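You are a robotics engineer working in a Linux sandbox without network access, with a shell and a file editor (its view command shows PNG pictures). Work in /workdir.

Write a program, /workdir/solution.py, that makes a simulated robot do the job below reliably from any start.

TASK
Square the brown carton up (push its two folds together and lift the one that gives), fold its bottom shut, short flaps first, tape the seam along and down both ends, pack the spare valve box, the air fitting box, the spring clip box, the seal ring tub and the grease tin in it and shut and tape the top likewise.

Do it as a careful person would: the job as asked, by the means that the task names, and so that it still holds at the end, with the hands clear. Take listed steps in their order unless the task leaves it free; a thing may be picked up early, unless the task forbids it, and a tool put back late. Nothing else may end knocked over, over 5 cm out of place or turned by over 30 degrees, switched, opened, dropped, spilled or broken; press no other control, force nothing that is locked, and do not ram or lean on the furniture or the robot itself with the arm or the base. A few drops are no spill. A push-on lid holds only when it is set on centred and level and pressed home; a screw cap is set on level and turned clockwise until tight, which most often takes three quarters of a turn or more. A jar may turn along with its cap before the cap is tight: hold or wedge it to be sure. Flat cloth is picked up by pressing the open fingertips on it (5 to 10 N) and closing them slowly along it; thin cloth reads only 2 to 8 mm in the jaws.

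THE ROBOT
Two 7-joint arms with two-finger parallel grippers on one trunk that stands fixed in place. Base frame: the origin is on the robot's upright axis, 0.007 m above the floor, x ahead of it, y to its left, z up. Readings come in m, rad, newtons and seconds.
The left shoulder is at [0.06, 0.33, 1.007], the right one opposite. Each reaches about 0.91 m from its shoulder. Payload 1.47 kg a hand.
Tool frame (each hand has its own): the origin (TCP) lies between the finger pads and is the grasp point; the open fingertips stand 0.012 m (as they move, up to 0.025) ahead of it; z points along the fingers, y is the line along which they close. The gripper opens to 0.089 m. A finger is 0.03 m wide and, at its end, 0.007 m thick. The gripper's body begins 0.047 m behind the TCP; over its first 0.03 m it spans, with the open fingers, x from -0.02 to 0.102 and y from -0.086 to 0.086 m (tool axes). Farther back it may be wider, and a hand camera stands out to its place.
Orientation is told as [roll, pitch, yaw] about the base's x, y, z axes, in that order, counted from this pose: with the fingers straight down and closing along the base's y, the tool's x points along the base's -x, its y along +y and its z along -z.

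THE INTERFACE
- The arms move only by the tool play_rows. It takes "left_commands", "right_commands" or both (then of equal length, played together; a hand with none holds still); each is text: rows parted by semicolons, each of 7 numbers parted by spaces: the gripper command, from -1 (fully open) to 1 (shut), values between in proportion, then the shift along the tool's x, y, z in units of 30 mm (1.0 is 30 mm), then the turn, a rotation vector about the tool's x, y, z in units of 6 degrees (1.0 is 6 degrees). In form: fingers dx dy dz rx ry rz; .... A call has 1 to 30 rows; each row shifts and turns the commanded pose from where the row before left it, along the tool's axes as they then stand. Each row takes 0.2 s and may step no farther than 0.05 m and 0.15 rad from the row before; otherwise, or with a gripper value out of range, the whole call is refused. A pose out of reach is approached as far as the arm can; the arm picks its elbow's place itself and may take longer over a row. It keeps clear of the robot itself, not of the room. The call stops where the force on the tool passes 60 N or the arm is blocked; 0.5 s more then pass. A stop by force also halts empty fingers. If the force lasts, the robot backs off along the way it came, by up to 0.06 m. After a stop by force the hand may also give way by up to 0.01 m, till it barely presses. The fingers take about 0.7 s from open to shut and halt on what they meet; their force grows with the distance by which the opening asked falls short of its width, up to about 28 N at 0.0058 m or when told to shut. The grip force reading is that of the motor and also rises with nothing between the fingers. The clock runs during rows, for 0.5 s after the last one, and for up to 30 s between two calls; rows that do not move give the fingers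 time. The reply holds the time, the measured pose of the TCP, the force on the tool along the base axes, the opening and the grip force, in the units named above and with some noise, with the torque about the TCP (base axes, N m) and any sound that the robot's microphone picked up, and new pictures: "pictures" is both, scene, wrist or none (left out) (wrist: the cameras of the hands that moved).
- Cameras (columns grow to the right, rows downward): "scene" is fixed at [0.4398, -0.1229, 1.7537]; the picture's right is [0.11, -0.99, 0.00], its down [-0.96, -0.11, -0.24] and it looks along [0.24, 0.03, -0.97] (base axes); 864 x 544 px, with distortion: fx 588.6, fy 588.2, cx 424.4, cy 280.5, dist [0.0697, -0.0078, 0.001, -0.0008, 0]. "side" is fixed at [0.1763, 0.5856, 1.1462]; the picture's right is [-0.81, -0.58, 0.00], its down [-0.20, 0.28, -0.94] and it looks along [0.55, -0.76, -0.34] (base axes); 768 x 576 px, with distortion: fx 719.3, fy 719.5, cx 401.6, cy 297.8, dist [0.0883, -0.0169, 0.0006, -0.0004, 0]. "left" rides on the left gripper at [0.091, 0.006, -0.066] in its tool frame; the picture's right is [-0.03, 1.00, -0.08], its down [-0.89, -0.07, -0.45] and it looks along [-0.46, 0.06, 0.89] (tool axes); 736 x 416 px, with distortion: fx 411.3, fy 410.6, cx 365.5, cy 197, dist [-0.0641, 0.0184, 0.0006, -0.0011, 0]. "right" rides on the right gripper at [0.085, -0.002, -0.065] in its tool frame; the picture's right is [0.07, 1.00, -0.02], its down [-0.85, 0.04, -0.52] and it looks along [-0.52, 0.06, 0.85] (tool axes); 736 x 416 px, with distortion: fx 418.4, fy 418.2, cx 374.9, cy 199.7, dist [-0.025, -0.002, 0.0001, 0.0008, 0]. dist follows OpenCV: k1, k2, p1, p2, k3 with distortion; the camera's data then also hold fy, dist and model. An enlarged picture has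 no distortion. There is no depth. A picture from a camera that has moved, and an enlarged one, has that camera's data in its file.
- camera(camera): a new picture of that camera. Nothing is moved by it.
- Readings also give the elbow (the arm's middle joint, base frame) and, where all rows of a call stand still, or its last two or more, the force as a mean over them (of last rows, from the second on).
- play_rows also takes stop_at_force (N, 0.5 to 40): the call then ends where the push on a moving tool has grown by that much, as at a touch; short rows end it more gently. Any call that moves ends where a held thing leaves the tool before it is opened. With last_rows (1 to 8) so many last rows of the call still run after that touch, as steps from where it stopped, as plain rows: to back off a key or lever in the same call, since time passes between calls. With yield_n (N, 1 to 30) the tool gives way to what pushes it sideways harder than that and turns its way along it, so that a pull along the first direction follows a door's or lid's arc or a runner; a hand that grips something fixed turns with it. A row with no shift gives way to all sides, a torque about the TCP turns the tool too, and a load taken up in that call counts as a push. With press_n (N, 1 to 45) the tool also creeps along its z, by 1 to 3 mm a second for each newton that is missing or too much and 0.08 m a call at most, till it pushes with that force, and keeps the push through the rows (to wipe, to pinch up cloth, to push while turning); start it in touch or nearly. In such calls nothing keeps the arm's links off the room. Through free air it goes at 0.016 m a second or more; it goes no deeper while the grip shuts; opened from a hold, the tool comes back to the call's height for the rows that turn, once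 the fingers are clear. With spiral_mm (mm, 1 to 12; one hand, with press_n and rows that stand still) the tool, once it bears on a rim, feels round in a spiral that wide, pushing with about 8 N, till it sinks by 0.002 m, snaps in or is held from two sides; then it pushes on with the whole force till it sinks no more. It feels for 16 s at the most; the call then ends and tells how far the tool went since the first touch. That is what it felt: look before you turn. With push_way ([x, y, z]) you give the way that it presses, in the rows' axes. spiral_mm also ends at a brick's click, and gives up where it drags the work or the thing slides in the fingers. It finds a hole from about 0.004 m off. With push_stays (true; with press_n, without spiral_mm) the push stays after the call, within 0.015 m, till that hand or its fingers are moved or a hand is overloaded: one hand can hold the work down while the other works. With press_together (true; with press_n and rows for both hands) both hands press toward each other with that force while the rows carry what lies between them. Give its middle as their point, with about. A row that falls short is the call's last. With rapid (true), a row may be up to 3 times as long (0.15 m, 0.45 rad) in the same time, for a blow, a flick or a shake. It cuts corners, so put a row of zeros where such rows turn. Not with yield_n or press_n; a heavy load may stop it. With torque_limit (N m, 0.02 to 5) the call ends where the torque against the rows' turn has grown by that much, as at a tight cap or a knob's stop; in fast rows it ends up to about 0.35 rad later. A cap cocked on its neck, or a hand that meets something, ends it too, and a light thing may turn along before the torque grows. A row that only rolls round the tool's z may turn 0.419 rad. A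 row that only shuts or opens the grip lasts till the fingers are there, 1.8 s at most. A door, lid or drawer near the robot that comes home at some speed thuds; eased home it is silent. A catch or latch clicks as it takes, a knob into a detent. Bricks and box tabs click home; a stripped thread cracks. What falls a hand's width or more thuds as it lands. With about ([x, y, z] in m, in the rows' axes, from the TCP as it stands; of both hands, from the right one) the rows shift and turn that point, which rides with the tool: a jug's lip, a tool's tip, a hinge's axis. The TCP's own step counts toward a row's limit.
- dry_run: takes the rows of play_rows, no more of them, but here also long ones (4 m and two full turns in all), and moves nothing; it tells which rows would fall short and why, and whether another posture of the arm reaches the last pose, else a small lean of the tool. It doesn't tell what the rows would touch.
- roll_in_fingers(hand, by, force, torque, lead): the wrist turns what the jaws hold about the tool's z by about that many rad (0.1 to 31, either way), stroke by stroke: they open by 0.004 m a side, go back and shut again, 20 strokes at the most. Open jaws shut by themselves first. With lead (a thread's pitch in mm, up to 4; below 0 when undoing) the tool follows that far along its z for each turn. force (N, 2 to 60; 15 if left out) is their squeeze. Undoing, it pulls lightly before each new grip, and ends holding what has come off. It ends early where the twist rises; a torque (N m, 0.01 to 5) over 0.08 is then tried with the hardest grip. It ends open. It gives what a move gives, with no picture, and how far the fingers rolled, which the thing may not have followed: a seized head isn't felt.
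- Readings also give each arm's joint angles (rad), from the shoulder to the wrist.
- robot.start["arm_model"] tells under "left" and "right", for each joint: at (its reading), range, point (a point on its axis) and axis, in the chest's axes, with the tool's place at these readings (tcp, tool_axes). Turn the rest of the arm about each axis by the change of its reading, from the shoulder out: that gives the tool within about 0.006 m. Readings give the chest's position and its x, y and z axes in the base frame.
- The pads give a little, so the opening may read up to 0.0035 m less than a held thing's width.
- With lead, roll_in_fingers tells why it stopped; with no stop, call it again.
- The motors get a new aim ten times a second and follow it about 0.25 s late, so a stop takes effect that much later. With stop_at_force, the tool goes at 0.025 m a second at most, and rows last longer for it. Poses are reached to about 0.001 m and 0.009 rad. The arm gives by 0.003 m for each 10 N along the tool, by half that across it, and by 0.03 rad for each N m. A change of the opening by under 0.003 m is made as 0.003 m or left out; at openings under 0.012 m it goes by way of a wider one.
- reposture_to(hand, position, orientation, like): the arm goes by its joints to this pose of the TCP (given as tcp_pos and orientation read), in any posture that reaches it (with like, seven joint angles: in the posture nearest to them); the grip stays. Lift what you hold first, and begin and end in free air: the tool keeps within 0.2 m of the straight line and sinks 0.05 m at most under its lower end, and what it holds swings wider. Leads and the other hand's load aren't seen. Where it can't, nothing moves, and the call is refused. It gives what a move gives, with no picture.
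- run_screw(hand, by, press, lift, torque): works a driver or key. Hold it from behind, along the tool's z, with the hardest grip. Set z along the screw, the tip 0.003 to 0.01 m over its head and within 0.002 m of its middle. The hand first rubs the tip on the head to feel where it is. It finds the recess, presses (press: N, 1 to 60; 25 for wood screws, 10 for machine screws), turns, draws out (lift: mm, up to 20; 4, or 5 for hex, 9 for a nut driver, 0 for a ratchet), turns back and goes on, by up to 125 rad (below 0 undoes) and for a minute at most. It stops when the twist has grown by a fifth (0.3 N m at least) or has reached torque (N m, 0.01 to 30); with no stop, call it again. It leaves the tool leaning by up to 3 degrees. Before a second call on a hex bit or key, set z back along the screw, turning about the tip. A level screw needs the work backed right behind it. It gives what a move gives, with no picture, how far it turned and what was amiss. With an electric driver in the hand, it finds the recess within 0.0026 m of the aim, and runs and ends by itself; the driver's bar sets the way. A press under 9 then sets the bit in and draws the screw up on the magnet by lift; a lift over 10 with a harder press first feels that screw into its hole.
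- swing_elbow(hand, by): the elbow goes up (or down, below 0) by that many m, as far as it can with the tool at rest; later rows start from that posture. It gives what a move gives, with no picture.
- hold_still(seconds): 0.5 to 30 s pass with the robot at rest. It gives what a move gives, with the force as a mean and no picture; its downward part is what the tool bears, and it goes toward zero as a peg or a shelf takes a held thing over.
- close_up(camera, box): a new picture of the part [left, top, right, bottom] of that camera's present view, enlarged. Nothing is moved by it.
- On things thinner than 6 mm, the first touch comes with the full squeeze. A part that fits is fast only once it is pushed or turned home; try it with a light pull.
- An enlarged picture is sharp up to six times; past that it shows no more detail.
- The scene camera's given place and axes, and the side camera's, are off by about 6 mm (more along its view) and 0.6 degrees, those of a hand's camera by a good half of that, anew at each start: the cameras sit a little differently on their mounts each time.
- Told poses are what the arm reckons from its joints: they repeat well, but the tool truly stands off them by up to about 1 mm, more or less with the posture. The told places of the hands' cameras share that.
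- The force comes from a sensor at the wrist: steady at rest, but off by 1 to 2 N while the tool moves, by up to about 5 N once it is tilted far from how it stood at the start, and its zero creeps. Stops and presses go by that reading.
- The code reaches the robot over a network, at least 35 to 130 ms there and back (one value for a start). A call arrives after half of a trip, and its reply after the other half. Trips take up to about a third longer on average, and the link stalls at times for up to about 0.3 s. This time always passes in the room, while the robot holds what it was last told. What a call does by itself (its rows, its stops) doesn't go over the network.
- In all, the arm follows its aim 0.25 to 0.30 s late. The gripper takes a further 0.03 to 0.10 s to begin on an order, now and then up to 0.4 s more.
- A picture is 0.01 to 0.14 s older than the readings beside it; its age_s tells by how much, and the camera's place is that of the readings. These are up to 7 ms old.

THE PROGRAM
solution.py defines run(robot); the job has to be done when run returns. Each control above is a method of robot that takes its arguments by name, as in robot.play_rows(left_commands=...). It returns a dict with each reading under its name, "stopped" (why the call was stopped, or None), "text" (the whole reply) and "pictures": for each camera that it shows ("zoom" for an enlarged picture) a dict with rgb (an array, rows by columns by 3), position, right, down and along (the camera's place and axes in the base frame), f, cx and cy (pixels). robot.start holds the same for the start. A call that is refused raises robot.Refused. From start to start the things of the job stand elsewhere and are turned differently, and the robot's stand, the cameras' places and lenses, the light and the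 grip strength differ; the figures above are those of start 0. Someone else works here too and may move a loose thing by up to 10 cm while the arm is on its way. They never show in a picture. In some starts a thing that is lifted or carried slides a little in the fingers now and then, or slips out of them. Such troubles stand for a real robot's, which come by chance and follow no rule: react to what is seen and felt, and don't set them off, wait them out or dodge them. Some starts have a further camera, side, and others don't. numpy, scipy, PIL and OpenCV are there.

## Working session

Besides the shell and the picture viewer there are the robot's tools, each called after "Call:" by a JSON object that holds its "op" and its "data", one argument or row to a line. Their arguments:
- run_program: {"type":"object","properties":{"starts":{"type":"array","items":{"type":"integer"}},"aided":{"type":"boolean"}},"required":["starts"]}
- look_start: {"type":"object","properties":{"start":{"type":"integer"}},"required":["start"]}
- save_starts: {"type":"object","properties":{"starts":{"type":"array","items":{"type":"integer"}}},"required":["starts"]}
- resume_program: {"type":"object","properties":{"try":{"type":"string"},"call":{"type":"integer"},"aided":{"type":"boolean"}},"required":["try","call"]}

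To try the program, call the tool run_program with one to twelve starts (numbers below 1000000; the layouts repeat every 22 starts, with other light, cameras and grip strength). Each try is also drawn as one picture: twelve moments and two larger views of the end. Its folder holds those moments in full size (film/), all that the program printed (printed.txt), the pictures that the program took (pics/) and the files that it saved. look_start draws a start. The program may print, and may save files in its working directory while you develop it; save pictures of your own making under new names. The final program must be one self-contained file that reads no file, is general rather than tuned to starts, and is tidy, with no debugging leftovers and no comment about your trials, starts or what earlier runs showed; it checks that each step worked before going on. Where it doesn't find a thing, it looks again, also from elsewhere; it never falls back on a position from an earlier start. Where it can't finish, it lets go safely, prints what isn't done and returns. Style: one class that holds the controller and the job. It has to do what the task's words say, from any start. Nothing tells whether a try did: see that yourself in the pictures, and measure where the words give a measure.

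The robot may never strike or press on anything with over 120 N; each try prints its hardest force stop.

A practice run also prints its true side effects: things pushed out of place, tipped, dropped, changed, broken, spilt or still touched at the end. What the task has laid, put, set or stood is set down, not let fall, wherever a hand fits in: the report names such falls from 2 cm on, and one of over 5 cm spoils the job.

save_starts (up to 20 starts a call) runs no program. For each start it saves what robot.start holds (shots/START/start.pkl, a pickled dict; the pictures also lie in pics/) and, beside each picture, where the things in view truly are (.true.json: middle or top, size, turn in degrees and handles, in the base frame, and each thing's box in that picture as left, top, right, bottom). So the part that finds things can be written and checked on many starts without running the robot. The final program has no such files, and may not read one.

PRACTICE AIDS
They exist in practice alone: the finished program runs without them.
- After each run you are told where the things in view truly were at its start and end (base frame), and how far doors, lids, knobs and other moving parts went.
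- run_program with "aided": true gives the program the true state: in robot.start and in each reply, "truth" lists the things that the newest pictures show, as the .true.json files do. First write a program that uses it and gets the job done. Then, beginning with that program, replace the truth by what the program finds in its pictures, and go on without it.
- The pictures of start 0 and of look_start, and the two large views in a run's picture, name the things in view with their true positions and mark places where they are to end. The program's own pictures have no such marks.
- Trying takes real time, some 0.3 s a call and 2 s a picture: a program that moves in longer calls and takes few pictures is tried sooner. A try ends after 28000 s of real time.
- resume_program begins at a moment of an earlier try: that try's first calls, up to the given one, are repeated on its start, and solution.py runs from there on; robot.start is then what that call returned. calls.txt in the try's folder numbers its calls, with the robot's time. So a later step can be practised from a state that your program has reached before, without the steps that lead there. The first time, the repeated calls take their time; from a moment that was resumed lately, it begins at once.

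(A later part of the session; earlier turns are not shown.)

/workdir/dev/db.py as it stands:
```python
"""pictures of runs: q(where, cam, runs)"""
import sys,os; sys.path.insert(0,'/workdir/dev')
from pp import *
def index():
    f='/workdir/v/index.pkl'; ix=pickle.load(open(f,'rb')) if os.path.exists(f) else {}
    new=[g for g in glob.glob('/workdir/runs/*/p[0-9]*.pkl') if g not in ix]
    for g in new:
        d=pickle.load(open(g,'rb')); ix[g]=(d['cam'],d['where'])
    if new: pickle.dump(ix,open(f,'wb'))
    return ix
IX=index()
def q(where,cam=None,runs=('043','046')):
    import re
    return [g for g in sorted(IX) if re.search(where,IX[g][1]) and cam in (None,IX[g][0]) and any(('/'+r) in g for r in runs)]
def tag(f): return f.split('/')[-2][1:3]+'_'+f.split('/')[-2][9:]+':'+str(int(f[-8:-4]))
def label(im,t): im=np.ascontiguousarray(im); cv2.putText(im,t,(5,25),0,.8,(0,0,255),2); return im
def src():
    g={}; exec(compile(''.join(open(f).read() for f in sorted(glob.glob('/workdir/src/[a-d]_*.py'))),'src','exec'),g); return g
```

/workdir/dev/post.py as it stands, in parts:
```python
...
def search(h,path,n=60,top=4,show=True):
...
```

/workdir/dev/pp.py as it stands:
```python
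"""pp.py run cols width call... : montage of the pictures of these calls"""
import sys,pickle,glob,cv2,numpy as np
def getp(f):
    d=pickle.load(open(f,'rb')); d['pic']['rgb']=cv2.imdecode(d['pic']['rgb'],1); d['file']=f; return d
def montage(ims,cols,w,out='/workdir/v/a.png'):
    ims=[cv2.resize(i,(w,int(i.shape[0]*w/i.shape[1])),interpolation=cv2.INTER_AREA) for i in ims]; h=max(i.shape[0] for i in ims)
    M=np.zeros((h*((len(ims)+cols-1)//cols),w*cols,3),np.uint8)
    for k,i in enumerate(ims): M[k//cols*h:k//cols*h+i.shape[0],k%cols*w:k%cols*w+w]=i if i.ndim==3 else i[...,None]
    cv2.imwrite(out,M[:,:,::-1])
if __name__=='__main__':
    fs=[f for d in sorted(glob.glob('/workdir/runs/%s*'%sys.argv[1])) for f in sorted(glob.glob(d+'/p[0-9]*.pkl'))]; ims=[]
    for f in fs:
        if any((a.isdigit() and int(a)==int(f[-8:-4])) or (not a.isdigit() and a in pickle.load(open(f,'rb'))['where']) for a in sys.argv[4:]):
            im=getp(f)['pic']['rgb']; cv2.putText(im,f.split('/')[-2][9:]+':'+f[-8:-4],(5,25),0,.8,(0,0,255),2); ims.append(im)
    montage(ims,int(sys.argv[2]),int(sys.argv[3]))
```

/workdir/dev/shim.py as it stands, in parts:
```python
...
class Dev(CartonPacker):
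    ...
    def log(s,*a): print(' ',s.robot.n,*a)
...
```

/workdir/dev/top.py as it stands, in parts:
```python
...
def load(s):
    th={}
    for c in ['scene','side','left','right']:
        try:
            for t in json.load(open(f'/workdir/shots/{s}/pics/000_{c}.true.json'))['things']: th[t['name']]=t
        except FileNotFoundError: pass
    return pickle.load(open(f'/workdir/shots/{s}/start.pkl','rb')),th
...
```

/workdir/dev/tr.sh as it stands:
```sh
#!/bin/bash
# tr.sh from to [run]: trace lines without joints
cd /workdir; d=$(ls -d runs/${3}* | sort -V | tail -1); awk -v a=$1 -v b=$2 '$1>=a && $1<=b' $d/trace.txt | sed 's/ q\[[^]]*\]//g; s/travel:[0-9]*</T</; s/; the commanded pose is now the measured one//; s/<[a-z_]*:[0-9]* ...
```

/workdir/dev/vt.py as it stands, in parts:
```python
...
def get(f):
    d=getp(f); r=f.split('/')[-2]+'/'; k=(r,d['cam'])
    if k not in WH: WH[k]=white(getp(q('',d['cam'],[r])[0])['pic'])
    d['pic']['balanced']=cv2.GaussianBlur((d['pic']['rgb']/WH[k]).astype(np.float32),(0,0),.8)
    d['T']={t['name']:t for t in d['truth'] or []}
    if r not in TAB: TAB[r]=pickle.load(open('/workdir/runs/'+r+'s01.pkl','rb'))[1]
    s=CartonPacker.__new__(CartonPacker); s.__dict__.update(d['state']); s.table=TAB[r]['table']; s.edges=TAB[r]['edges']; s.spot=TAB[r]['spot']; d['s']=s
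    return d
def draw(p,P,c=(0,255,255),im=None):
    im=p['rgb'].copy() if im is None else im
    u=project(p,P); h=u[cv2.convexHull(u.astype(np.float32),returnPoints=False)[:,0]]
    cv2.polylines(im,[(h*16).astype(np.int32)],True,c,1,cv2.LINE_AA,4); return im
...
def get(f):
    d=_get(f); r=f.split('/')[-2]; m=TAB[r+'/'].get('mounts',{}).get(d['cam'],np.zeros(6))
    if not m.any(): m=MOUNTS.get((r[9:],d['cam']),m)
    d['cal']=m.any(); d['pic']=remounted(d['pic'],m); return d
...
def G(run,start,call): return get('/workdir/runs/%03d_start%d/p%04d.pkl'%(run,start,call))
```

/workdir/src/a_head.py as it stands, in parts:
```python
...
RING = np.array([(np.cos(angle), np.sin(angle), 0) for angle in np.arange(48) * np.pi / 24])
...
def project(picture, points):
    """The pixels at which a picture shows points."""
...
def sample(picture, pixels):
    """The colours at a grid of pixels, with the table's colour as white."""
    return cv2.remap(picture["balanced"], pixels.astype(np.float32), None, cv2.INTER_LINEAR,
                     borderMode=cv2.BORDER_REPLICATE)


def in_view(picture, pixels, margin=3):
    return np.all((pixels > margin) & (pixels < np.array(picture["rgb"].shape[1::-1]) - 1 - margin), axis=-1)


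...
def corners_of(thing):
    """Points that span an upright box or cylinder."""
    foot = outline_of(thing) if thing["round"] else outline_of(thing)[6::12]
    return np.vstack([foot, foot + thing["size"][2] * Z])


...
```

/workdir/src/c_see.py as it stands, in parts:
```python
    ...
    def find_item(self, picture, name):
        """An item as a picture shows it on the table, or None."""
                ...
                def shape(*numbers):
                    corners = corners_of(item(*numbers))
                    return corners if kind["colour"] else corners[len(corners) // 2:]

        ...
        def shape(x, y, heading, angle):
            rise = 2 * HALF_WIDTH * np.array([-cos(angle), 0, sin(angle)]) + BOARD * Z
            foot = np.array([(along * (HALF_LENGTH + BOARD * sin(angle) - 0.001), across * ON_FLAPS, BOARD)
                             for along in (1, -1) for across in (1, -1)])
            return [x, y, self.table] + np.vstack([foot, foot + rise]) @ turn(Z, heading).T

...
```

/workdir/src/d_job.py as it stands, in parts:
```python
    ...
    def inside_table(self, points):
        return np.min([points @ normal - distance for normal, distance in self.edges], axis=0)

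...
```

View /workdir/v/a.png

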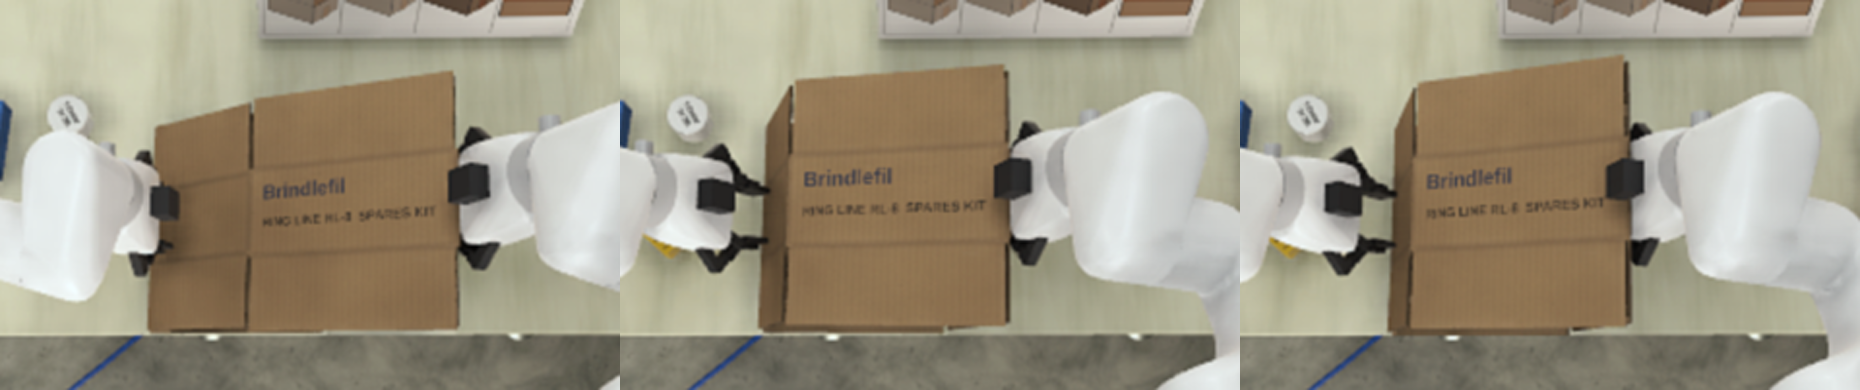

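```bash
cd /workdir; sed -n 52,95p runs/050_start128/log.txt | cut -c1-150; dev/tr.sh 570 597 050_start128; dev/tr.sh 868 884 050_start128
```

```text
STEP 3 fold_shut call 537 t 1034
STEP 4 tape_seam call 554 t 1074
  557 carton -0.6 moved [1.4 2.2] -0.5 share 0.82
  559 gun ('[713 -600]', -34, 1)
  561 gun ('[709 -599]', -34, 1)
  565 inhand [2.5 0.3 0.3 1.7]
  569 inhand [1.6 1.4 3.2 8.1]
! 594 the roller did not bear on the carton's end bear_on_wall:1378<lay_strip:1416<tape_seam:1437
  609 carton -0.4 moved [-0.4 -1.6] -0.2 share 0.93
  609 tape True [0.20 0.24 0.30 0.27 0.29 0.26 0.24 0.22 0.16 0.12 0.15 0.23]
  613 tape False [0.96 0.97 0.05]
  625 carton -0.3 moved [0.0 1.0] -0.0 share 0.81
  627 gun ('[717 -601]', -33, 1)
  629 gun ('[713 -601]', -33, 1)
  633 inhand [1.2 0.6 -0.1 1.5]
  637 inhand [0.2 1.5 1.9 7.1]
  675 carton -0.5 moved [-0.0 -1.5] 0.1 share 0.93
  675 tape True [0.21 0.25 0.30 0.27 0.28 0.28 0.23 0.21 0.15 0.11 0.14 0.22]
  679 tape True [0.99 0.97 0.95]
  682 tape True [0.37 0.35 0.32]
STEP 5 stand_upright call 682 t 1296
  692 carton -0.3 moved [2.9 -1.7] -0.1 share 0.94
  711 carton 0.4 moved [3.5 -1.8] -0.2 share 0.86
  721 carton 0.5 moved [-0.6 0.1] 0.2 share 0.83
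STEP 6 pack call 721 t 1387
  825 carton 0.3 moved [-0.8 4.2] 2.8 share 0.75
STEP 7 fold_shut call 825 t 1578
STEP 8 tape_seam call 842 t 1619
  845 carton 0.3 moved [-2.0 -1.2] -0.0 share 0.83
  847 gun ('[717 -602]', -34, 1)
  849 gun ('[713 -600]', -34, 1)
  853 inhand [1.3 0.5 -0.4 1.5]
  857 inhand [0.2 1.2 2.4 7.6]
! 882 the roller did not bear on the carton's end bear_on_wall:1378<lay_strip:1416<tape_seam:1437
  897 carton 0.3 moved [-0.1 -1.0] -0.1 share 0.94
  897 tape True [0.19 0.23 0.25 0.25 0.25 0.23 0.20 0.17 0.13 0.13 0.13 0.18]
  901 tape True [0.95 0.89 0.79]
  904 tape True [0.34 0.31 0.27]
STEP 9 tidy_gun call 904 t 1729
  905 gun ('[718 -604]', -33, 1)
END 905 t 1729
570 1099 hold_seam:1279 l p[551 -55 978] F[-2.7 1.6 20.2] o0.0/16 
571 1101 lay_strip:1402<tape_seam:1437 l p[551 -55 978] F[-2.8 0.8 20.2] o0.0/16 r p[761 -179 1099] F[-0.5 -1.0 -4.0] o22.1/20 
572 1102 bear_on_wall:1370 l p[551 -55 978] F[-2.4 1.3 19.6] o0.0/16 r p[746 -171 1098] F[-0.7 -1.4 -4.6] o22.1/20 
573 1103 bear_on_wall:1374 l p[551 -55 978] F[-2.9 1.4 20.2] o0.0/16 r p[735 -163 1099] F[0.3 -1.3 -4.2] o22.1/20 
574 1104 bear_on_wall:1374 l p[551 -56 978] F[-2.9 1.3 20.3] o0.0/16 r p[727 -160 1100] F[3.4 -2.9 -3.8] o22.4/20 heard: rip
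575 1105 bear_on_wall:1374 l p[551 -56 978] F[-3.1 1.4 20.3] o0.0/16 r p[724 -158 1100] F[4.9 -3.5 -4.1] o22.8/20 
576 1108 roll:1394 l p[551 -56 978] F[-2.5 0.9 19.9] o0.0/16 r p[697 -140 1162] F[-0.1 -0.9 -2.6] o22.1/20 heard: rip
577 1109 roll:1394 l p[551 -56 978] F[-2.0 0.4 19.8] o0.0/16 r p[690 -137 1162] F[1.1 -1.8 3.4] o22.1/20 heard: rip
578 1110 roll:1394 l p[551 -56 978] F[-2.0 0.5 19.7] o0.0/17 r p[660 -118 1161] F[0.2 -1.1 3.5] o22.1/20 heard: rip
579 1112 roll:1394 l p[551 -56 978] F[-1.9 0.5 19.6] o0.0/16 r p[617 -93 1161] F[0.1 -1.4 3.0] o22.1/20 heard: rip, rip
580 1116 lay_strip:1411<tape_seam:1437 l p[630 102 1025] F[0.4 0.0 1.5] o0.0/16 
581 1118 roll:1394 r p[558 -59 1156] F[0.0 -1.5 3.6] o22.1/20 heard: rip
582 1121 roll:1394 r p[492 -20 1147] F[-0.1 -1.1 2.3] o22.1/20 heard: rip, rip
583 1124 roll:1394 r p[412 26 1118] F[-0.4 -0.9 1.5] o22.1/20 heard: rip
584 1126 lay_strip:1413<tape_seam:1437 l p[631 -57 1001] F[0.7 0.6 1.1] o0.0/16 
585 1128 lay_strip:1414<tape_seam:1437 l p[632 -59 983] F[-3.3 1.7 22.1] o0.0/14 
586 1129 roll:1394 l p[632 -59 983] F[-3.4 1.6 22.1] o0.0/14 r p[383 43 1118] F[-0.5 -0.6 -4.0] o22.1/20 
587 1130 bear_on_wall:1370 l p[632 -59 983] F[-3.3 1.7 22.1] o0.0/14 r p[378 47 1092] F[-0.8 -0.9 -4.6] o22.1/20 
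588 1131 bear_on_wall:1374 l p[632 -59 983] F[-3.5 1.7 22.1] o0.0/13 r p[386 42 1093] F[-0.8 -0.7 -4.3] o22.1/20 
589 1132 bear_on_wall:1374 l p[632 -59 983] F[-3.0 1.4 22.0] o0.0/14 r p[392 39 1093] F[-3.3 1.6 -4.3] o22.4/20 heard: rip
590 1133 bear_on_wall:1374 l p[632 -59 983] F[-3.1 1.5 22.2] o0.0/14 r p[396 38 1093] F[-4.6 1.6 -4.0] o23.1/20 
591 1134 bear_on_wall:1374 l p[632 -59 983] F[-2.7 1.4 22.0] o0.0/14 r p[397 37 1093] F[-5.5 2.2 -3.9] o23.5/20 
592 1135 bear_on_wall:1374 l p[632 -59 983] F[-3.0 1.4 22.2] o0.0/14 r p[399 36 1093] F[-5.0 2.2 -4.4] o24.1/20 heard: rip
593 1135 bear_on_wall:1374 l p[632 -59 983] F[-2.9 1.4 22.0] o0.0/14 r p[400 35 1094] F[-4.9 2.4 -4.1] o24.5/20 
594 1136 bear_on_wall:1374 l p[632 -59 983] F[-2.8 1.0 22.1] o0.0/14 r p[402 34 1093] F[-5.1 2.5 -3.9] o24.8/20 
595 1136  scene
596 1136  side
597 1137 let_go:1558 l p[632 -59 983] F[-2.8 1.2 22.0] o0.0/14 r p[402 34 1093] F[-5.2 2.5 -4.1] o24.8/20 
868 1663 lay_strip:1411<tape_seam:1437 l p[628 104 941] F[0.7 -0.3 1.4] o0.0/16 
869 1665 roll:1394 r p[553 -61 1073] F[0.0 -1.0 2.3] o22.1/20 heard: rip
870 1668 roll:1394 r p[485 -27 1064] F[0.0 -1.3 3.1] o22.1/20 heard: rip, rip
871 1671 roll:1394 r p[401 16 1034] F[-1.0 -0.4 2.0] o22.1/20 heard: rip, rip
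872 1673 lay_strip:1413<tape_seam:1437 l p[627 -55 916] F[0.9 -0.4 1.2] o0.0/16 
873 1675 lay_strip:1414<tape_seam:1437 l p[629 -57 899] F[-4.7 3.5 24.1] o0.0/14 
874 1677 roll:1394 l p[629 -57 899] F[-4.4 3.1 23.9] o0.0/14 r p[372 31 1035] F[-0.6 -0.7 -4.5] o22.1/20 
875 1679 bear_on_wall:1370 l p[629 -57 899] F[-3.9 2.8 24.0] o0.0/14 r p[366 35 1009] F[-0.5 -0.5 -4.4] o22.1/20 
876 1680 bear_on_wall:1374 l p[629 -57 899] F[-4.0 2.7 23.8] o0.0/14 r p[375 30 1010] F[-0.8 -0.9 -4.6] o22.1/20 
877 1681 bear_on_wall:1374 l p[629 -57 899] F[-3.6 2.6 23.6] o0.0/14 r p[381 27 1009] F[-3.3 1.1 -4.2] o22.4/20 
878 1682 bear_on_wall:1374 l p[629 -57 899] F[-3.7 2.7 23.6] o0.0/14 r p[384 27 1009] F[-5.2 1.7 -4.1] o22.8/20 heard: rip
879 1683 bear_on_wall:1374 l p[629 -57 899] F[-3.6 2.6 23.6] o0.0/14 r p[386 25 1009] F[-5.6 2.0 -3.7] o23.1/20 
880 1684 bear_on_wall:1374 l p[629 -57 899] F[-3.5 2.6 23.6] o0.0/14 r p[386 25 1009] F[-5.6 1.8 -3.8] o23.1/20 
881 1684 bear_on_wall:1374 l p[629 -57 899] F[-3.4 2.4 23.6] o0.0/14 r p[388 24 1009] F[-5.5 1.9 -3.9] o24.1/20 heard: rip
882 1685 bear_on_wall:1374 l p[629 -57 899] F[-3.4 2.5 23.6] o0.0/14 r p[389 24 1009] F[-5.5 2.1 -4.2] o24.1/20 
883 1685  scene
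884 1685  side
```

```bash
cd /workdir && grep -n " no \|^!" runs/050_start12[69]/log.txt | cut -c1-160; dev/tr.sh 330 346 050_start126 | grep -v REFUSED| cut -c1-120; dev/tr.sh 355 366 050_start129 | grep -v REFUSED | cut -c1-120
```

```text
runs/050_start126/log.txt:31:! 345 the left arm found no way to [ 0.568 -0.249  0.896] travel:489<look_closely:731<pick:976
runs/050_start129/log.txt:6:  60 no seal ring tub
runs/050_start129/log.txt:7:  62 no seal ring tub
runs/050_start129/log.txt:8:  64 no seal ring tub
runs/050_start129/log.txt:9:  66 no seal ring tub
runs/050_start129/log.txt:10:  68 no seal ring tub
runs/050_start129/log.txt:11:  70 no seal ring tub
runs/050_start129/log.txt:12:! 70 not found: seal ring tub look_for_items:726<make_room:920
runs/050_start129/log.txt:13:  73 no seal ring tub
runs/050_start129/log.txt:14:  75 no seal ring tub
runs/050_start129/log.txt:15:  77 no seal ring tub
runs/050_start129/log.txt:16:  79 no seal ring tub
runs/050_start129/log.txt:44:! 366 the left arm found no way to [ 0.575 -0.227  0.89 ] travel:489<look_closely:731<pick:976
330 647 sweep:1522 l p[698 -71 818] F[0.3 -0.7 0.4] o0.0/20 the left wrist leant on something, up to 32 N | hardest pres
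331 649 sweep:1523 l p[681 -87 844] F[-0.2 -0.7 -0.4] o0.0/20 hardest press of base, trunk or arm so far: 32 N
332 652 put_in:1510 l p[639 -64 1041] F[-0.3 -0.3 -0.5] o0.0/20 hardest press of base, trunk or arm so far: 32 N
333 654 T l p[520 239 1270] F[0.0 -0.4 -0.7] o0.0/20 hardest press of base, trunk or arm so far: 32 N
334 657 fingers:473 l p[520 240 1270] F[0.1 -0.5 -0.5] o88.8/0 hardest press of base, trunk or arm so far: 32 N
335 657 look_for_items:720<pack:1456 left
336 659 leave_carton:1493 r p[556 -207 1011] F[-0.4 -0.3 0.6] o88.8/0 hardest press of base, trunk or arm so far: 32 N
338 661 T l p[612 77 1185] F[0.5 -0.6 -0.7] o88.8/0 hardest press of base, trunk or arm so far: 32 N
339 662 T l p[629 -99 1056] F[0.2 -0.2 -0.3] o88.8/0 hardest press of base, trunk or arm so far: 32 N
341 663 T l p[625 -121 1038] F[-0.2 -0.6 -0.7] o88.8/0 hardest press of base, trunk or arm so far: 32 N
342 664 T l p[620 -141 1018] F[0.1 -0.8 -0.6] o88.8/0 hardest press of base, trunk or arm so far: 32 N
343 665 T l p[616 -160 1000] F[0.7 -0.1 -0.4] o88.8/0 hardest press of base, trunk or arm so far: 32 N
344 666 T l p[609 -179 980] F[0.6 -0.3 0.2] o88.8/0 hardest press of base, trunk or arm so far: 32 N
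346 666  scene
355 680 T l p[520 240 1270] F[-0.5 0.3 0.0] o0.0/23 hardest press of base, trunk or arm so far: 34 N
356 681 fingers:473 l p[520 240 1270] F[-0.1 0.6 0.1] o89.0/0 hardest press of base, trunk or arm so far: 34 N
357 681 look_for_items:720<pack:1456 left
358 684 leave_carton:1493 r p[564 -195 1004] F[-0.1 -0.1 -1.0] o89.0/0 hardest press of base, trunk or arm so far: 34 N
360 686 T l p[611 81 1180] F[0.1 0.8 0.3] o89.0/0 hardest press of base, trunk or arm so far: 34 N
361 688 T l p[629 -87 1048] F[0.5 1.0 -0.5] o89.0/0 hardest press of base, trunk or arm so far: 34 N
363 689 T l p[627 -107 1029] F[0.5 1.0 0.1] o89.0/0 hardest press of base, trunk or arm so far: 34 N
364 690 T l p[622 -126 1011] F[1.0 1.0 -0.2] o89.0/0 hardest press of base, trunk or arm so far: 34 N
365 691 T l p[618 -144 992] F[0.8 0.9 0.1] o89.0/0 hardest press of base, trunk or arm so far: 34 N
```

```bash
cd /workdir && grep -H "leant\|rammed\|struck\|bump" runs/04[89]*/trace.txt runs/050*/trace.txt | sed 's/ q\[[^]]*\]//g; s/<[a-z_]*:[0-9]*<[a-z_]*:[0-9]*//; s/runs.//; s/.trace.txt//; s/| hardest.*//' | cut -c1-190; echo; cat runs/04[89]*/trace.txt runs/050*/trace.txt | sed 's/.*\] //' | tr '|' '\n' | sed 's/[0-9.]\+/N/g; s/^ *//; s/ *$//' | grep -v "^N N\|heard" | cut -c1-110 | sort | uniq -c | sort -rn | head -20
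```

```text
048_start115:334 627 set_down:1003 l p[744 -55 799] F[-0.1 0.1 -0.5] o49.9/8 the left wrist leant on something, up to 18 N
048_start115:335 628 fingers:472 l p[744 -55 799] F[0.0 -0.2 0.6] o57.6/0 the left wrist leant on something, up to 16 N
048_start115:336 629 put_in:1497 l p[741 -53 842] F[0.0 -0.2 0.5] o57.6/0 the left wrist leant on something, up to 15 N
049_start111:400 735 set_down:1003 l p[714 -56 810] F[0.2 0.0 -0.6] o46.4/10 the left wrist leant on something, up to 9 N TOUCH
050_start125:304 596 sweep:1522 l p[678 -97 818] F[0.4 4.5 2.0] o0.0/21 r p[592 -145 838] F[-5.3 -5.0 2.5] o88.9/1 the left wrist leant on something, up to 28 N
050_start125:305 597 sweep:1523 l p[688 -74 846] F[0.3 1.0 0.7] o0.0/22 the left forearm leant on something, up to 13 N
050_start126:330 647 sweep:1522 l p[698 -71 818] F[0.3 -0.7 0.4] o0.0/20 the left wrist leant on something, up to 32 N 
050_start127:319 608 sweep:1522 l p[722 -55 807] F[-0.2 -0.1 0.1] o0.0/21 the left wrist leant on something, up to 32 N 
050_start128:766 1472 sweep:1522 l p[650 -136 816] F[2.1 0.5 0.8] o0.0/17 the left wrist leant on something, up to 25 N TOUCH
050_start128:767 1474 sweep:1523 l p[660 -116 849] F[1.0 -0.7 0.6] o0.0/16 the left wrist leant on something, up to 5 N
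050_start129:352 673 sweep:1522 l p[704 -59 814] F[0.0 0.7 -0.1] o0.0/23 the left wrist leant on something, up to 35 N 
050_start129:353 675 sweep:1523 l p[688 -74 838] F[0.0 1.0 -0.6] o0.0/23 the left wrist leant on something, up to 5 N 
050_start129:403 756 set_down:1007 l p[701 -56 802] F[0.1 0.2 0.2] o47.4/6 the left wrist leant on something, up to 5 N 
050_start130:335 640 sweep:1522 l p[678 -94 801] F[0.6 0.2 0.2] o0.0/22 the left wrist leant on something, up to 28 N TOUCH
050_start130:336 642 sweep:1523 l p[663 -109 828] F[0.4 0.1 0.1] o0.0/23 the left wrist leant on something, up to 4 N
050_start134:405 755 sweep:1522 l p[644 -143 813] F[-0.2 0.8 -0.1] o0.0/15 the left wrist leant on something, up to 23 N
050_start134:406 756 sweep:1523 l p[658 -118 844] F[0.0 -0.3 -0.4] o0.0/16 the left forearm leant on something, up to 9 N
050_start136:307 616 sweep:1522 l p[649 -136 811] F[3.3 1.9 -0.1] o0.0/20 the left wrist leant on something, up to 20 N
050_start146:346 660 sweep:1522 l p[673 -105 810] F[-2.5 1.5 2.7] o0.0/21 the left wrist leant on something, up to 30 N TOUCH

   9085 
    418 stops so far: N, the hardest at N N
    390 hardest press of base, trunk or arm so far: N N
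    240 TOUCH
     18 stopped in row N (left hand): the held thing left the tool; the commanded pose is now the measured one
     14 N REFUSED it found no way there; nothing moved [-N, -N, -N, N, -N, N, N]
     13 the left wrist leant on something, up to N N
     13 hardest press of base, trunk or arm so far: N N TOUCH
     12 N REFUSED it found no way there; nothing moved [N, -N, N, N, N, -N, N]
      9 stops so far: N, the hardest at N N TOUCH
      4 the left wrist leant on something, up to N N TOUCH
      4 stopped in row N (right hand): the held thing left the tool; the commanded pose is now the measured one
      2 the left forearm leant on something, up to N N
      2 stopped in row N (right hand): the force on the tool passed its limit at N N (the readings are from
      2 N REFUSED it found no way there; nothing moved [N, N, Ne-N, N, -Ne-N, N, Ne-N]
      2 N REFUSED it found no way there; nothing moved [N, N, N, N, -N, N, N]
      2 N REFUSED it found no way there; nothing moved [N, N, -Ne-N, N, N, N, -N]
      2 N REFUSED it found no way there; nothing moved [-N, -N, N, N, N, -N, N]
      1 stopped (right hand): the held thing left the tool; the commanded pose is now the measured one
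```

```bash
cd /workdir && cat > dev/t20.py <<'E'
import sys; sys.path.insert(0,'dev')
from vt import *
ims=[]
for st,c in ((126,335),(129,357),(129,60),(129,62),(129,64),(129,81)):
    d=G(50,st,c); s=d['s']; p=d['pic']; it=s.find_item(p,'seal ring tub'); print(st,c,s.dbg,it and (it['foot'],it['share']), s.items['seal ring tub']['foot'])
    im=draw(p,corners_of(s.items['seal ring tub']),(255,0,0))
    if it: im=draw(p,corners_of(it),im=im)
    ims.append(im)
montage(ims,2,736)
E
python3 dev/t20.py
```

```text
126 335 0.08124865 (array([ 0.61, -0.29,  0.77]), np.float64(0.7973176116373226)) [0.7  0.29 0.77]
129 357 0.08392864 (array([ 0.61, -0.27,  0.76]), np.float64(0.7141022255218463)) [ 0.61 -0.27  0.76]
129 60 0.073331065 None [0.79 0.3  0.76]
129 62 0.06987849 None [0.79 0.3  0.76]
129 64 0.064707585 None [0.79 0.3  0.76]
129 81 0.081242256 (array([0.79, 0.3 , 0.76]), np.float64(0.9184536029039325)) [0.79 0.3  0.76]
```

View /workdir/v/a.png

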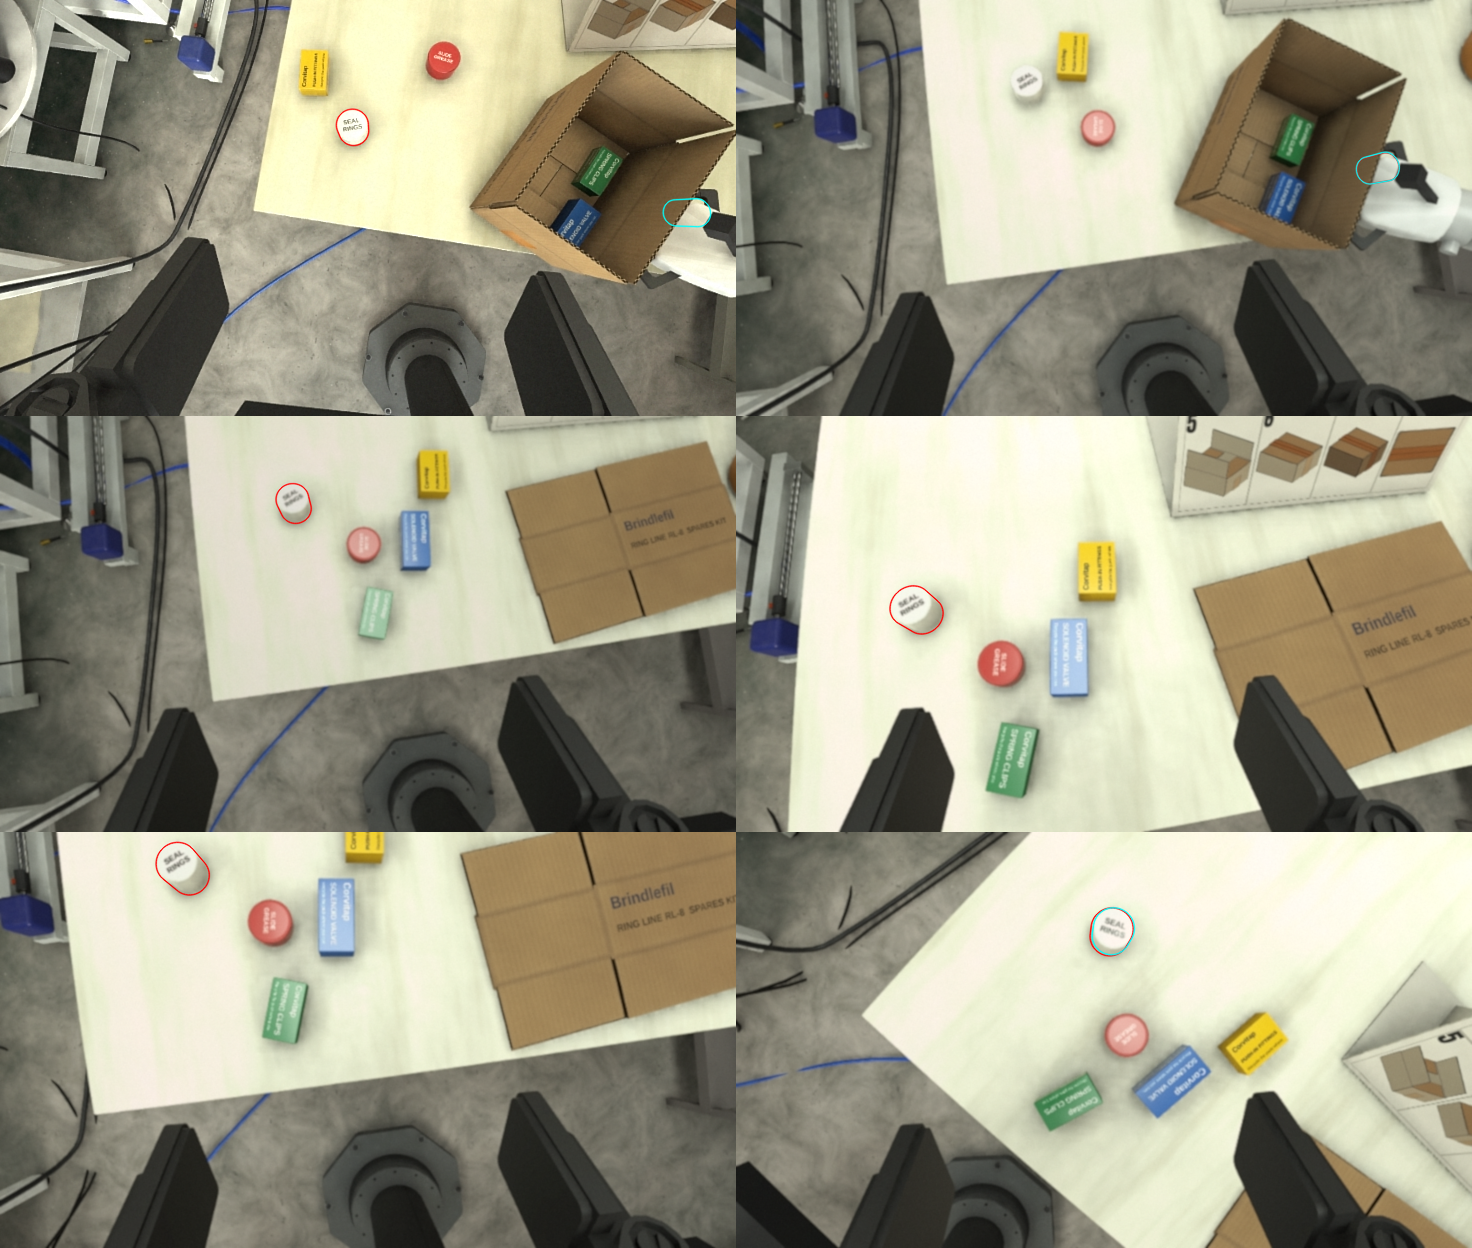

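```bash
cd /workdir; dev/tr.sh 654 666 050_start128 | sed 's/ l p.*o0.0\/[0-9]*//'; dev/tr.sh 885 892 050_start128| sed 's/ l p.*o0.0\/[0-9]*//'; python3 - <<'E'
import glob,re,numpy as np
for d in sorted(glob.glob('/workdir/runs/049*')+glob.glob('/workdir/runs/050*')):
    L=open(d+'/trace.txt').read().splitlines(); out=[]; i=0
    def P(l):
        m=re.search(r' r p\[(.*?)\] F\[(.*?)\] o([\d.]+)/(\d+)',l); return np.array(m[2].split(),float),float(m[3]),int(m[4])
    while i<len(L):
        if L[i].split()[2].startswith('bear_on_wall'):
            j=i
            while L[j+1].split()[2].startswith('bear_on_wall'): j+=1
            f0,o0,g=P(L[i]); f,o,_=P(L[j]); dirn=np.array([-.866,.5,0])
            s='%d:%.1f/%.1f'%(j-i,abs((f-f0)@dirn),o-o0)
            if (f-f0)@dirn>0 and 'roll' in L[j+1]: f,o,_=P(L[j+1]); s+='>%.1f/%.1f'%((f-f0)@dirn,o-o0)
            out.append(s); i=j
        i+=1
    if out: print(d[-3:],g,' '.join(out))
E
```

```text
654 1247 lay_strip:1414<tape_seam:1437 
655 1248 roll:1394 r p[385 45 1121] F[-0.7 -1.2 -4.5] o22.1/20 
656 1250 bear_on_wall:1370 r p[380 49 1095] F[-0.4 -0.8 -4.3] o22.1/20 
657 1251 bear_on_wall:1374 r p[388 44 1094] F[-0.6 -0.5 -4.4] o22.1/20 
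658 1252 bear_on_wall:1374 r p[394 41 1095] F[-4.1 1.7 -4.2] o22.4/20 heard: rip
659 1252 bear_on_wall:1374 r p[396 40 1095] F[-4.5 1.6 -4.1] o22.8/20 
660 1253 bear_on_wall:1374 r p[397 39 1095] F[-4.9 1.9 -3.9] o23.1/20 
661 1254 bear_on_wall:1374 r p[399 38 1096] F[-5.3 1.9 -3.7] o24.1/20 
662 1255 bear_on_wall:1374 r p[400 38 1095] F[-5.2 1.9 -3.9] o24.5/20 heard: rip
663 1256 bear_on_wall:1374 r p[402 36 1095] F[-5.4 2.0 -3.7] o24.8/20 
664 1258 roll:1394 r p[402 36 1054] F[-4.4 1.7 -3.9] o25.2/20 heard: rip
665 1258 roll:1394 r p[412 30 1063] F[-4.0 1.4 -5.9] o24.5/20 heard: snap
666 1262 lay_strip:1425<tape_seam:1437 r p[415 -7 1228] F[-0.6 -0.8 -4.4] o22.1/20 
885 1687 let_go:1558 r p[391 21 1089] F[-0.4 -0.7 -4.5] o22.1/20 heard: rip
886 1688 let_go:1560 r p[362 20 1169] F[-0.4 -0.9 -4.9] o22.1/20 heard: snap
887 1691 T r p[600 -500 1037] F[-0.7 -0.4 -4.3] o22.1/20 
888 1694 put_gun_back:1361<let_go:1561 r p[661 -586 834] F[-0.5 -0.4 -4.5] o22.1/20 
889 1696 put_gun_back:1362<let_go:1561 r p[662 -586 800] F[-0.3 -0.6 -4.8] o22.1/20 
890 1698 fingers:473 r p[661 -587 800] F[-0.8 -0.4 -0.9] o50.0/0 
891 1700 put_gun_back:1365<let_go:1561 r p[621 -586 929] F[-0.4 -0.5 -1.2] o49.6/0 
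892 1702 T r p[519 -470 1270] F[-0.7 -0.8 -0.4] o50.0/0 
111 28 4:5.8/0.0 3:5.9/0.4>6.4/0.4 4:6.1/0.0 3:5.8/0.0>4.7/0.4
112 28 5:6.0/0.5 3:5.7/0.5>5.2/0.5 4:5.9/0.0 3:6.1/0.0>5.3/0.5 4:5.9/0.5 3:5.9/0.5>4.2/0.5
113 28 4:5.8/0.5 3:6.0/0.5>6.0/0.5 5:6.2/0.5 4:6.7/0.5>5.9/0.5
116 28 5:6.4/0.3 8:0.2/0.0 5:6.0/0.0 3:6.4/0.3>6.7/0.3 4:6.2/0.3 3:6.0/0.3>5.8/0.3
117 28 4:5.7/0.0 4:6.3/0.0>5.9/0.4 5:6.0/0.0 3:6.3/0.0>4.9/0.4
119 28 5:6.6/0.4 3:6.2/0.4>5.5/0.4 4:6.0/0.4 3:6.7/0.4>5.7/0.4
120 19 5:6.1/0.5 4:5.9/0.5>5.9/0.8 5:6.1/0.5 4:6.1/0.5>5.9/0.8 5:5.9/0.5 4:5.8/0.5>5.3/0.8
121 28 5:6.1/0.3 4:6.9/0.3>6.5/0.3 5:5.8/0.3 4:6.7/0.3>6.0/0.3
122 28 4:6.0/0.0 3:6.4/0.0>5.8/0.0 5:6.2/0.0 3:5.9/0.0>4.5/0.4
123 28 5:6.4/0.0 4:6.3/0.3>5.6/0.3 4:6.0/0.0 4:6.2/0.0>5.5/0.3
124 28 6:6.3/0.5 2:5.9/0.0>4.9/0.5 6:6.1/0.5 3:6.4/0.5>6.1/0.5 4:5.8/0.5 3:6.5/0.5>5.7/0.5
125 28 3:6.1/0.3 3:5.9/0.3>6.1/0.3 3:6.3/0.3 3:5.8/0.0>5.6/0.3
126 27 3:6.8/0.2 3:6.0/0.2>5.2/0.2 3:6.3/0.2 4:6.1/0.2>5.9/0.2
127 28 3:6.3/0.4 4:6.1/0.4>5.5/0.4 3:6.6/0.0 4:5.8/0.4>5.9/0.4
128 20 3:5.9/0.7 7:5.4/2.7 3:6.2/0.7 7:5.7/2.7>4.7/3.1 3:6.0/0.7 7:5.6/2.0
129 28 3:6.5/0.3 4:6.2/0.3>6.0/0.3 2:6.1/0.3 4:6.4/0.3>6.4/0.3
130 28 3:6.4/0.0 3:6.2/0.0>5.2/0.3 3:6.3/0.0 3:6.1/0.0>5.2/0.0
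134 28 3:6.1/0.0 3:6.0/0.0>4.7/0.4 2:6.1/0.0 3:6.3/0.0>5.1/0.4
136 28 2:5.7/0.0 4:6.0/0.3>6.1/0.3 3:6.1/0.3 3:6.1/0.3>5.7/0.3
146 28 3:6.2/0.5 4:5.9/0.5>5.7/0.5 3:6.2/0.5 4:6.3/0.5>5.7/0.5
```

```bash
cd /workdir && cat dev/db.py dev/ed.py; nproc; cat > dev/t21.py <<'E'
import sys; sys.path.insert(0,'dev')
from vt import *
from multiprocessing import Pool
cv2.setNumThreads(1)
N='seal ring tub'
def feats(s,picture,height=.04):
    grid = np.mgrid[0.44:1:0.002, -0.5:0.55:0.002, 0:1].reshape(3, 280, -1).transpose(1, 2, 0) + (s.table + height) * Z
    pixels = project(picture, grid); colours = sample(picture, pixels)
    b = np.log(colours.min(axis=2) + 0.02)
    white = (np.ptp(colours, axis=2) < 0.2 * colours.max(axis=2)) & in_view(picture, pixels)
    allowed = (cv2.blur(white * 1.0, (17, 17)) > 0.9) & (cv2.blur(b, (17, 17)) > -0.4) & (s.inside_table(grid) > 0)
    radii = np.arange(0.023, 0.028, 0.001)
    def around(o): return cv2.warpAffine(b, np.column_stack([np.eye(2), -o[1::-1] / 0.002]), b.shape[::-1])
    ring = (allowed * np.array([np.mean([np.clip(around((r - 0.002) * w) - around((r + 0.002) * w), -0.1, 0.1) for w in RING[::2]], axis=0) for r in radii])).max(0)
    rim=np.array([around(.021*w) for w in RING[::2]])
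    print_=np.median(rim,0)-cv2.blur(b,(13,13))
    return grid,ring,print_,rim.std(0),rim.mean(0)
def job(f):
    d=get(f); s=d['s']; p=d['pic']
    if N in s.packed or d['cam']!='left': return
    c=np.array(d['T'][N]['centre'][:2]) if N in d['T'] else s.items[N]['foot'][:2] if N in s.items else None
    if c is None: return
    grid,ring,*F=feats(s,p); dist=np.linalg.norm(grid[...,:2]-c,axis=2)
    vis=in_view(p,project(p,np.array([*c,s.table+.04])+.03*RING)).all()
    out=[]
    pk=(ring==cv2.dilate(ring,np.ones((15,15))))&(ring>.03)
    for r,k in zip(*np.nonzero(pk)): out.append((f,dist[r,k]<.02,ring[r,k],*[x[r,k] for x in F],*grid[r,k,:2]))
    if vis and not any(o[1] for o in out): out.append((f,True,0,0,0,0,*c))
    return out
fs=[f for f in q('look_for_items','left',['048','049','050'])+q('look_closely','left',['048','049','050']) if '131' not in f.split('/')[-2]]
with Pool(8) as P: R=[o for r in P.map(job,fs) if r for o in r]
pickle.dump(R,open('v/tubf.pkl','wb'))
T=np.array([o[2:] for o in R if o[1]]); Fa=np.array([o[2:] for o in R if not o[1]])
np.set_printoptions(precision=3)
print(len(T),len(Fa)); print(np.percentile(T[:,:4],[0,1,3,10,50,90,99,100],axis=0).T); print(np.percentile(Fa[:,:4],[0,1,3,10,50,90,99,100],axis=0).T)
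for o in sorted([o for o in R if not o[1] and o[4]<.06],key=lambda o:-o[2])[:14]: print(o[0][-22:],np.array(o[2:]))
print()
for o in sorted([o for o in R if o[1]],key=lambda o:o[2])[:8]: print(o[0][-22:],np.array(o[2:]))
E
time python3 dev/t21.py
```

```text
"""pictures of runs: q(where, cam, runs)"""
import sys,os; sys.path.insert(0,'/workdir/dev')
from pp import *
def index():
    f='/workdir/v/index.pkl'; ix=pickle.load(open(f,'rb')) if os.path.exists(f) else {}
    new=[g for g in glob.glob('/workdir/runs/*/p[0-9]*.pkl') if g not in ix]
    for g in new:
        d=pickle.load(open(g,'rb')); ix[g]=(d['cam'],d['where'])
    if new: pickle.dump(ix,open(f,'wb'))
    return ix
IX=index()
def q(where,cam=None,runs=('043','046')):
    import re
    return [g for g in sorted(IX) if re.search(where,IX[g][1]) and cam in (None,IX[g][0]) and any(('/'+r) in g for r in runs)]
def tag(f): return f.split('/')[-2][1:3]+'_'+f.split('/')[-2][9:]+':'+str(int(f[-8:-4]))
def label(im,t): im=np.ascontiguousarray(im); cv2.putText(im,t,(5,25),0,.8,(0,0,255),2); return im
def src():
    g={}; exec(compile(''.join(open(f).read() for f in sorted(glob.glob('/workdir/src/[a-d]_*.py'))),'src','exec'),g); return g
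import glob
def rep(a,b,n=1):
    hit=0
    for f in sorted(glob.glob('/workdir/src/*.py'))+['/workdir/dev/shim.py','/workdir/dev/mock2.py']:
        s=open(f).read()
        if a in s: hit+=s.count(a); open(f,'w').write(s.replace(a,b))
    if hit!=n: print('!!',hit,'hits for',a[:70])
def redef(name,text):
    """replace a method or function by name"""
    import re
    for f in sorted(glob.glob('/workdir/src/*.py')):
        s=open(f).read(); m=re.search(r'^( *)def %s\('%name,s,re.M)
        if m and len(m.group(1))<=4:
            e=re.compile(r'\n\n+(?= {0,%d}\S)'%len(m.group(1))).search(s,m.end())
            end=e.start() if e else len(s.rstrip('\n'))
            new=s[:m.start()]+text.strip('\n')+s[end:] if text.strip() else s[:m.start()].rstrip('\n')+s[end:]
            open(f,'w').write(new); return
    print('!! no def',name)
2
839 24402
[[ 0.     0.045  0.067  0.089  0.098  0.1    0.1    0.1  ]
 [-0.143  0.     0.05   0.072  0.184  0.21   0.255  0.391]
 [ 0.     0.003  0.006  0.009  0.02   0.065  0.352  0.81 ]
 [-0.63  -0.347 -0.118 -0.016  0.178  0.277  0.365  0.39 ]]
[[ 0.03   0.03   0.03   0.031  0.038  0.052  0.064  0.098]
 [-1.465 -0.201 -0.118 -0.059 -0.007  0.023  0.158  0.398]
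 [ 0.006  0.013  0.016  0.031  0.118  0.301  0.586  1.093]
 [-1.066 -0.518 -0.427 -0.317 -0.095  0.111  0.285  0.493]]
050_start126/p0352.pkl [ 0.098  0.176  0.017 -0.02   0.696  0.29 ]
050_start134/p0146.pkl [ 0.079  0.21   0.009 -0.1    0.754 -0.028]
050_start129/p0357.pkl [ 0.077  0.161  0.007 -0.035  0.792  0.304]
050_start129/p0373.pkl [ 0.076  0.154  0.01  -0.061  0.792  0.304]
049_start121/p0047.pkl [ 0.072 -0.046  0.055  0.135  0.866 -0.24 ]
050_start127/p0047.pkl [ 0.071 -0.021  0.033 -0.059  0.552  0.004]
049_start121/p0039.pkl [ 0.07  -0.062  0.053  0.051  0.868 -0.242]
049_start121/p0122.pkl [ 0.07  -0.048  0.052  0.143  0.866 -0.24 ]
050_start125/p0047.pkl [ 0.069 -0.     0.06   0.396  0.918 -0.112]
049_start121/p0108.pkl [ 0.069 -0.053  0.059  0.067  0.866 -0.24 ]
049_start121/p0099.pkl [ 0.068 -0.064  0.057  0.063  0.866 -0.24 ]
050_start134/p0144.pkl [ 0.068  0.222  0.009 -0.088  0.754 -0.026]
049_start121/p0073.pkl [ 0.067 -0.045  0.05   0.18   0.866 -0.24 ]
049_start121/p0060.pkl [ 0.067 -0.051  0.052  0.107  0.866 -0.24 ]

050_start126/p0352.pkl [ 0.     0.     0.     0.     0.605 -0.291]
050_start129/p0066.pkl [0.    0.    0.    0.    0.79  0.305]
050_start129/p0079.pkl [0.    0.    0.    0.    0.79  0.305]
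050_start134/p0146.pkl [ 0.     0.     0.     0.     0.833 -0.064]
049_start116/p0075.pkl [ 0.031 -0.012  0.59  -0.63   0.74   0.178]
050_start126/p0335.pkl [0.031 0.108 0.03  0.012 0.692 0.294]
050_start129/p0373.pkl [ 0.035 -0.037  0.354 -0.351  0.608 -0.268]
050_start127/p0049.pkl [ 0.042  0.055  0.622 -0.342  0.59   0.186]
real	2m28.005s
user	4m37.345s
sys	0m9.909s
```

```bash
cd /workdir && python3 - <<'E'
import pickle,numpy as np
np.set_printoptions(precision=3,suppress=True,linewidth=200)
R=pickle.load(open('v/tubf.pkl','rb'))
bad=('126/p0352','134/p0146','129/p0357','129/p0373','134/p0144')
R=[o for o in R if not any(b in o[0] for b in bad) and o[2]>0]
for a,c,b in ((0,0,0),(.3,.12,.3),(.3,.12,.1),(.4,.08,.1),(.3,.1,.05),(.25,.15,.1)):
    sc=lambda o:o[2]+a*np.clip(o[3],-.05,c)-b*max(0,o[4]-.04)
    T=np.array([sc(o) for o in R if o[1]]); F=np.sort([sc(o) for o in R if not o[1]])
    print(a,c,b,np.percentile(T,[1,2,3,5,10,50]),F[-6:])
a,c,b=.3,.12,.1
for o in sorted([o for o in R if not o[1]],key=lambda o:-sc(o))[:5]: print(o[0][-22:],np.array(o[2:]),'%.3f'%sc(o))
print()
for o in sorted([o for o in R if o[1]],key=sc)[:26:2]: print(o[0][-22:],np.array(o[2:]),'%.3f'%sc(o))
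E
```

```text
0 0 0 [0.056 0.063 0.072 0.078 0.09  0.098] [0.081 0.082 0.082 0.084 0.084 0.087]
0.3 0.12 0.3 [0.016 0.085 0.098 0.108 0.113 0.128] [0.063 0.064 0.068 0.069 0.078 0.082]
0.3 0.12 0.1 [0.065 0.097 0.103 0.111 0.116 0.128] [0.076 0.078 0.083 0.086 0.089 0.091]
0.4 0.08 0.1 [0.065 0.093 0.099 0.107 0.118 0.125] [0.081 0.083 0.087 0.087 0.087 0.088]
0.3 0.1 0.05 [0.07  0.092 0.097 0.106 0.114 0.123] [0.081 0.082 0.088 0.09  0.091 0.092]
0.25 0.15 0.1 [0.059 0.098 0.101 0.11  0.113 0.13 ] [0.071 0.075 0.078 0.081 0.083 0.087]
050_start136/p0047.pkl [ 0.06   0.128  0.088 -0.013  0.98  -0.138] 0.091
050_start136/p0073.pkl [ 0.066  0.107  0.14   0.059  0.978 -0.136] 0.089
049_start124/p0088.pkl [ 0.069  0.104  0.184 -0.022  0.95  -0.244] 0.086
049_start124/p0041.pkl [ 0.069  0.091  0.178  0.012  0.948 -0.242] 0.083
050_start136/p0075.pkl [ 0.061  0.057  0.033  0.041  0.98  -0.126] 0.078

049_start116/p0075.pkl [ 0.031 -0.012  0.59  -0.63   0.74   0.178] -0.028
049_start121/p0341.pkl [ 0.051 -0.143  0.335 -0.44   0.792  0.258] 0.007
049_start111/p0354.pkl [ 0.063  0.057  0.535 -0.525  0.692  0.288] 0.030
049_start111/p0068.pkl [ 0.075  0.391  0.81  -0.447  0.686  0.296] 0.034
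050_start126/p0335.pkl [0.031 0.108 0.03  0.012 0.692 0.294] 0.063
050_start130/p0301.pkl [0.051 0.141 0.124 0.198 0.788 0.29 ] 0.078
050_start134/p0381.pkl [ 0.049  0.206  0.067 -0.102  0.818  0.33 ] 0.082
050_start134/p0128.pkl [ 0.054  0.217  0.007 -0.143  0.834 -0.062] 0.090
050_start134/p0385.pkl [ 0.061  0.233  0.051 -0.171  0.818  0.332] 0.096
050_start129/p0075.pkl [ 0.062  0.176  0.007 -0.12   0.792  0.304] 0.098
050_start127/p0073.pkl [ 0.062  0.189  0.014 -0.129  0.578  0.172] 0.098
050_start136/p0315.pkl [0.1   0.01  0.072 0.006 0.82  0.088] 0.100
050_start126/p0317.pkl [ 0.065  0.245  0.022 -0.228  0.698  0.288] 0.101
```

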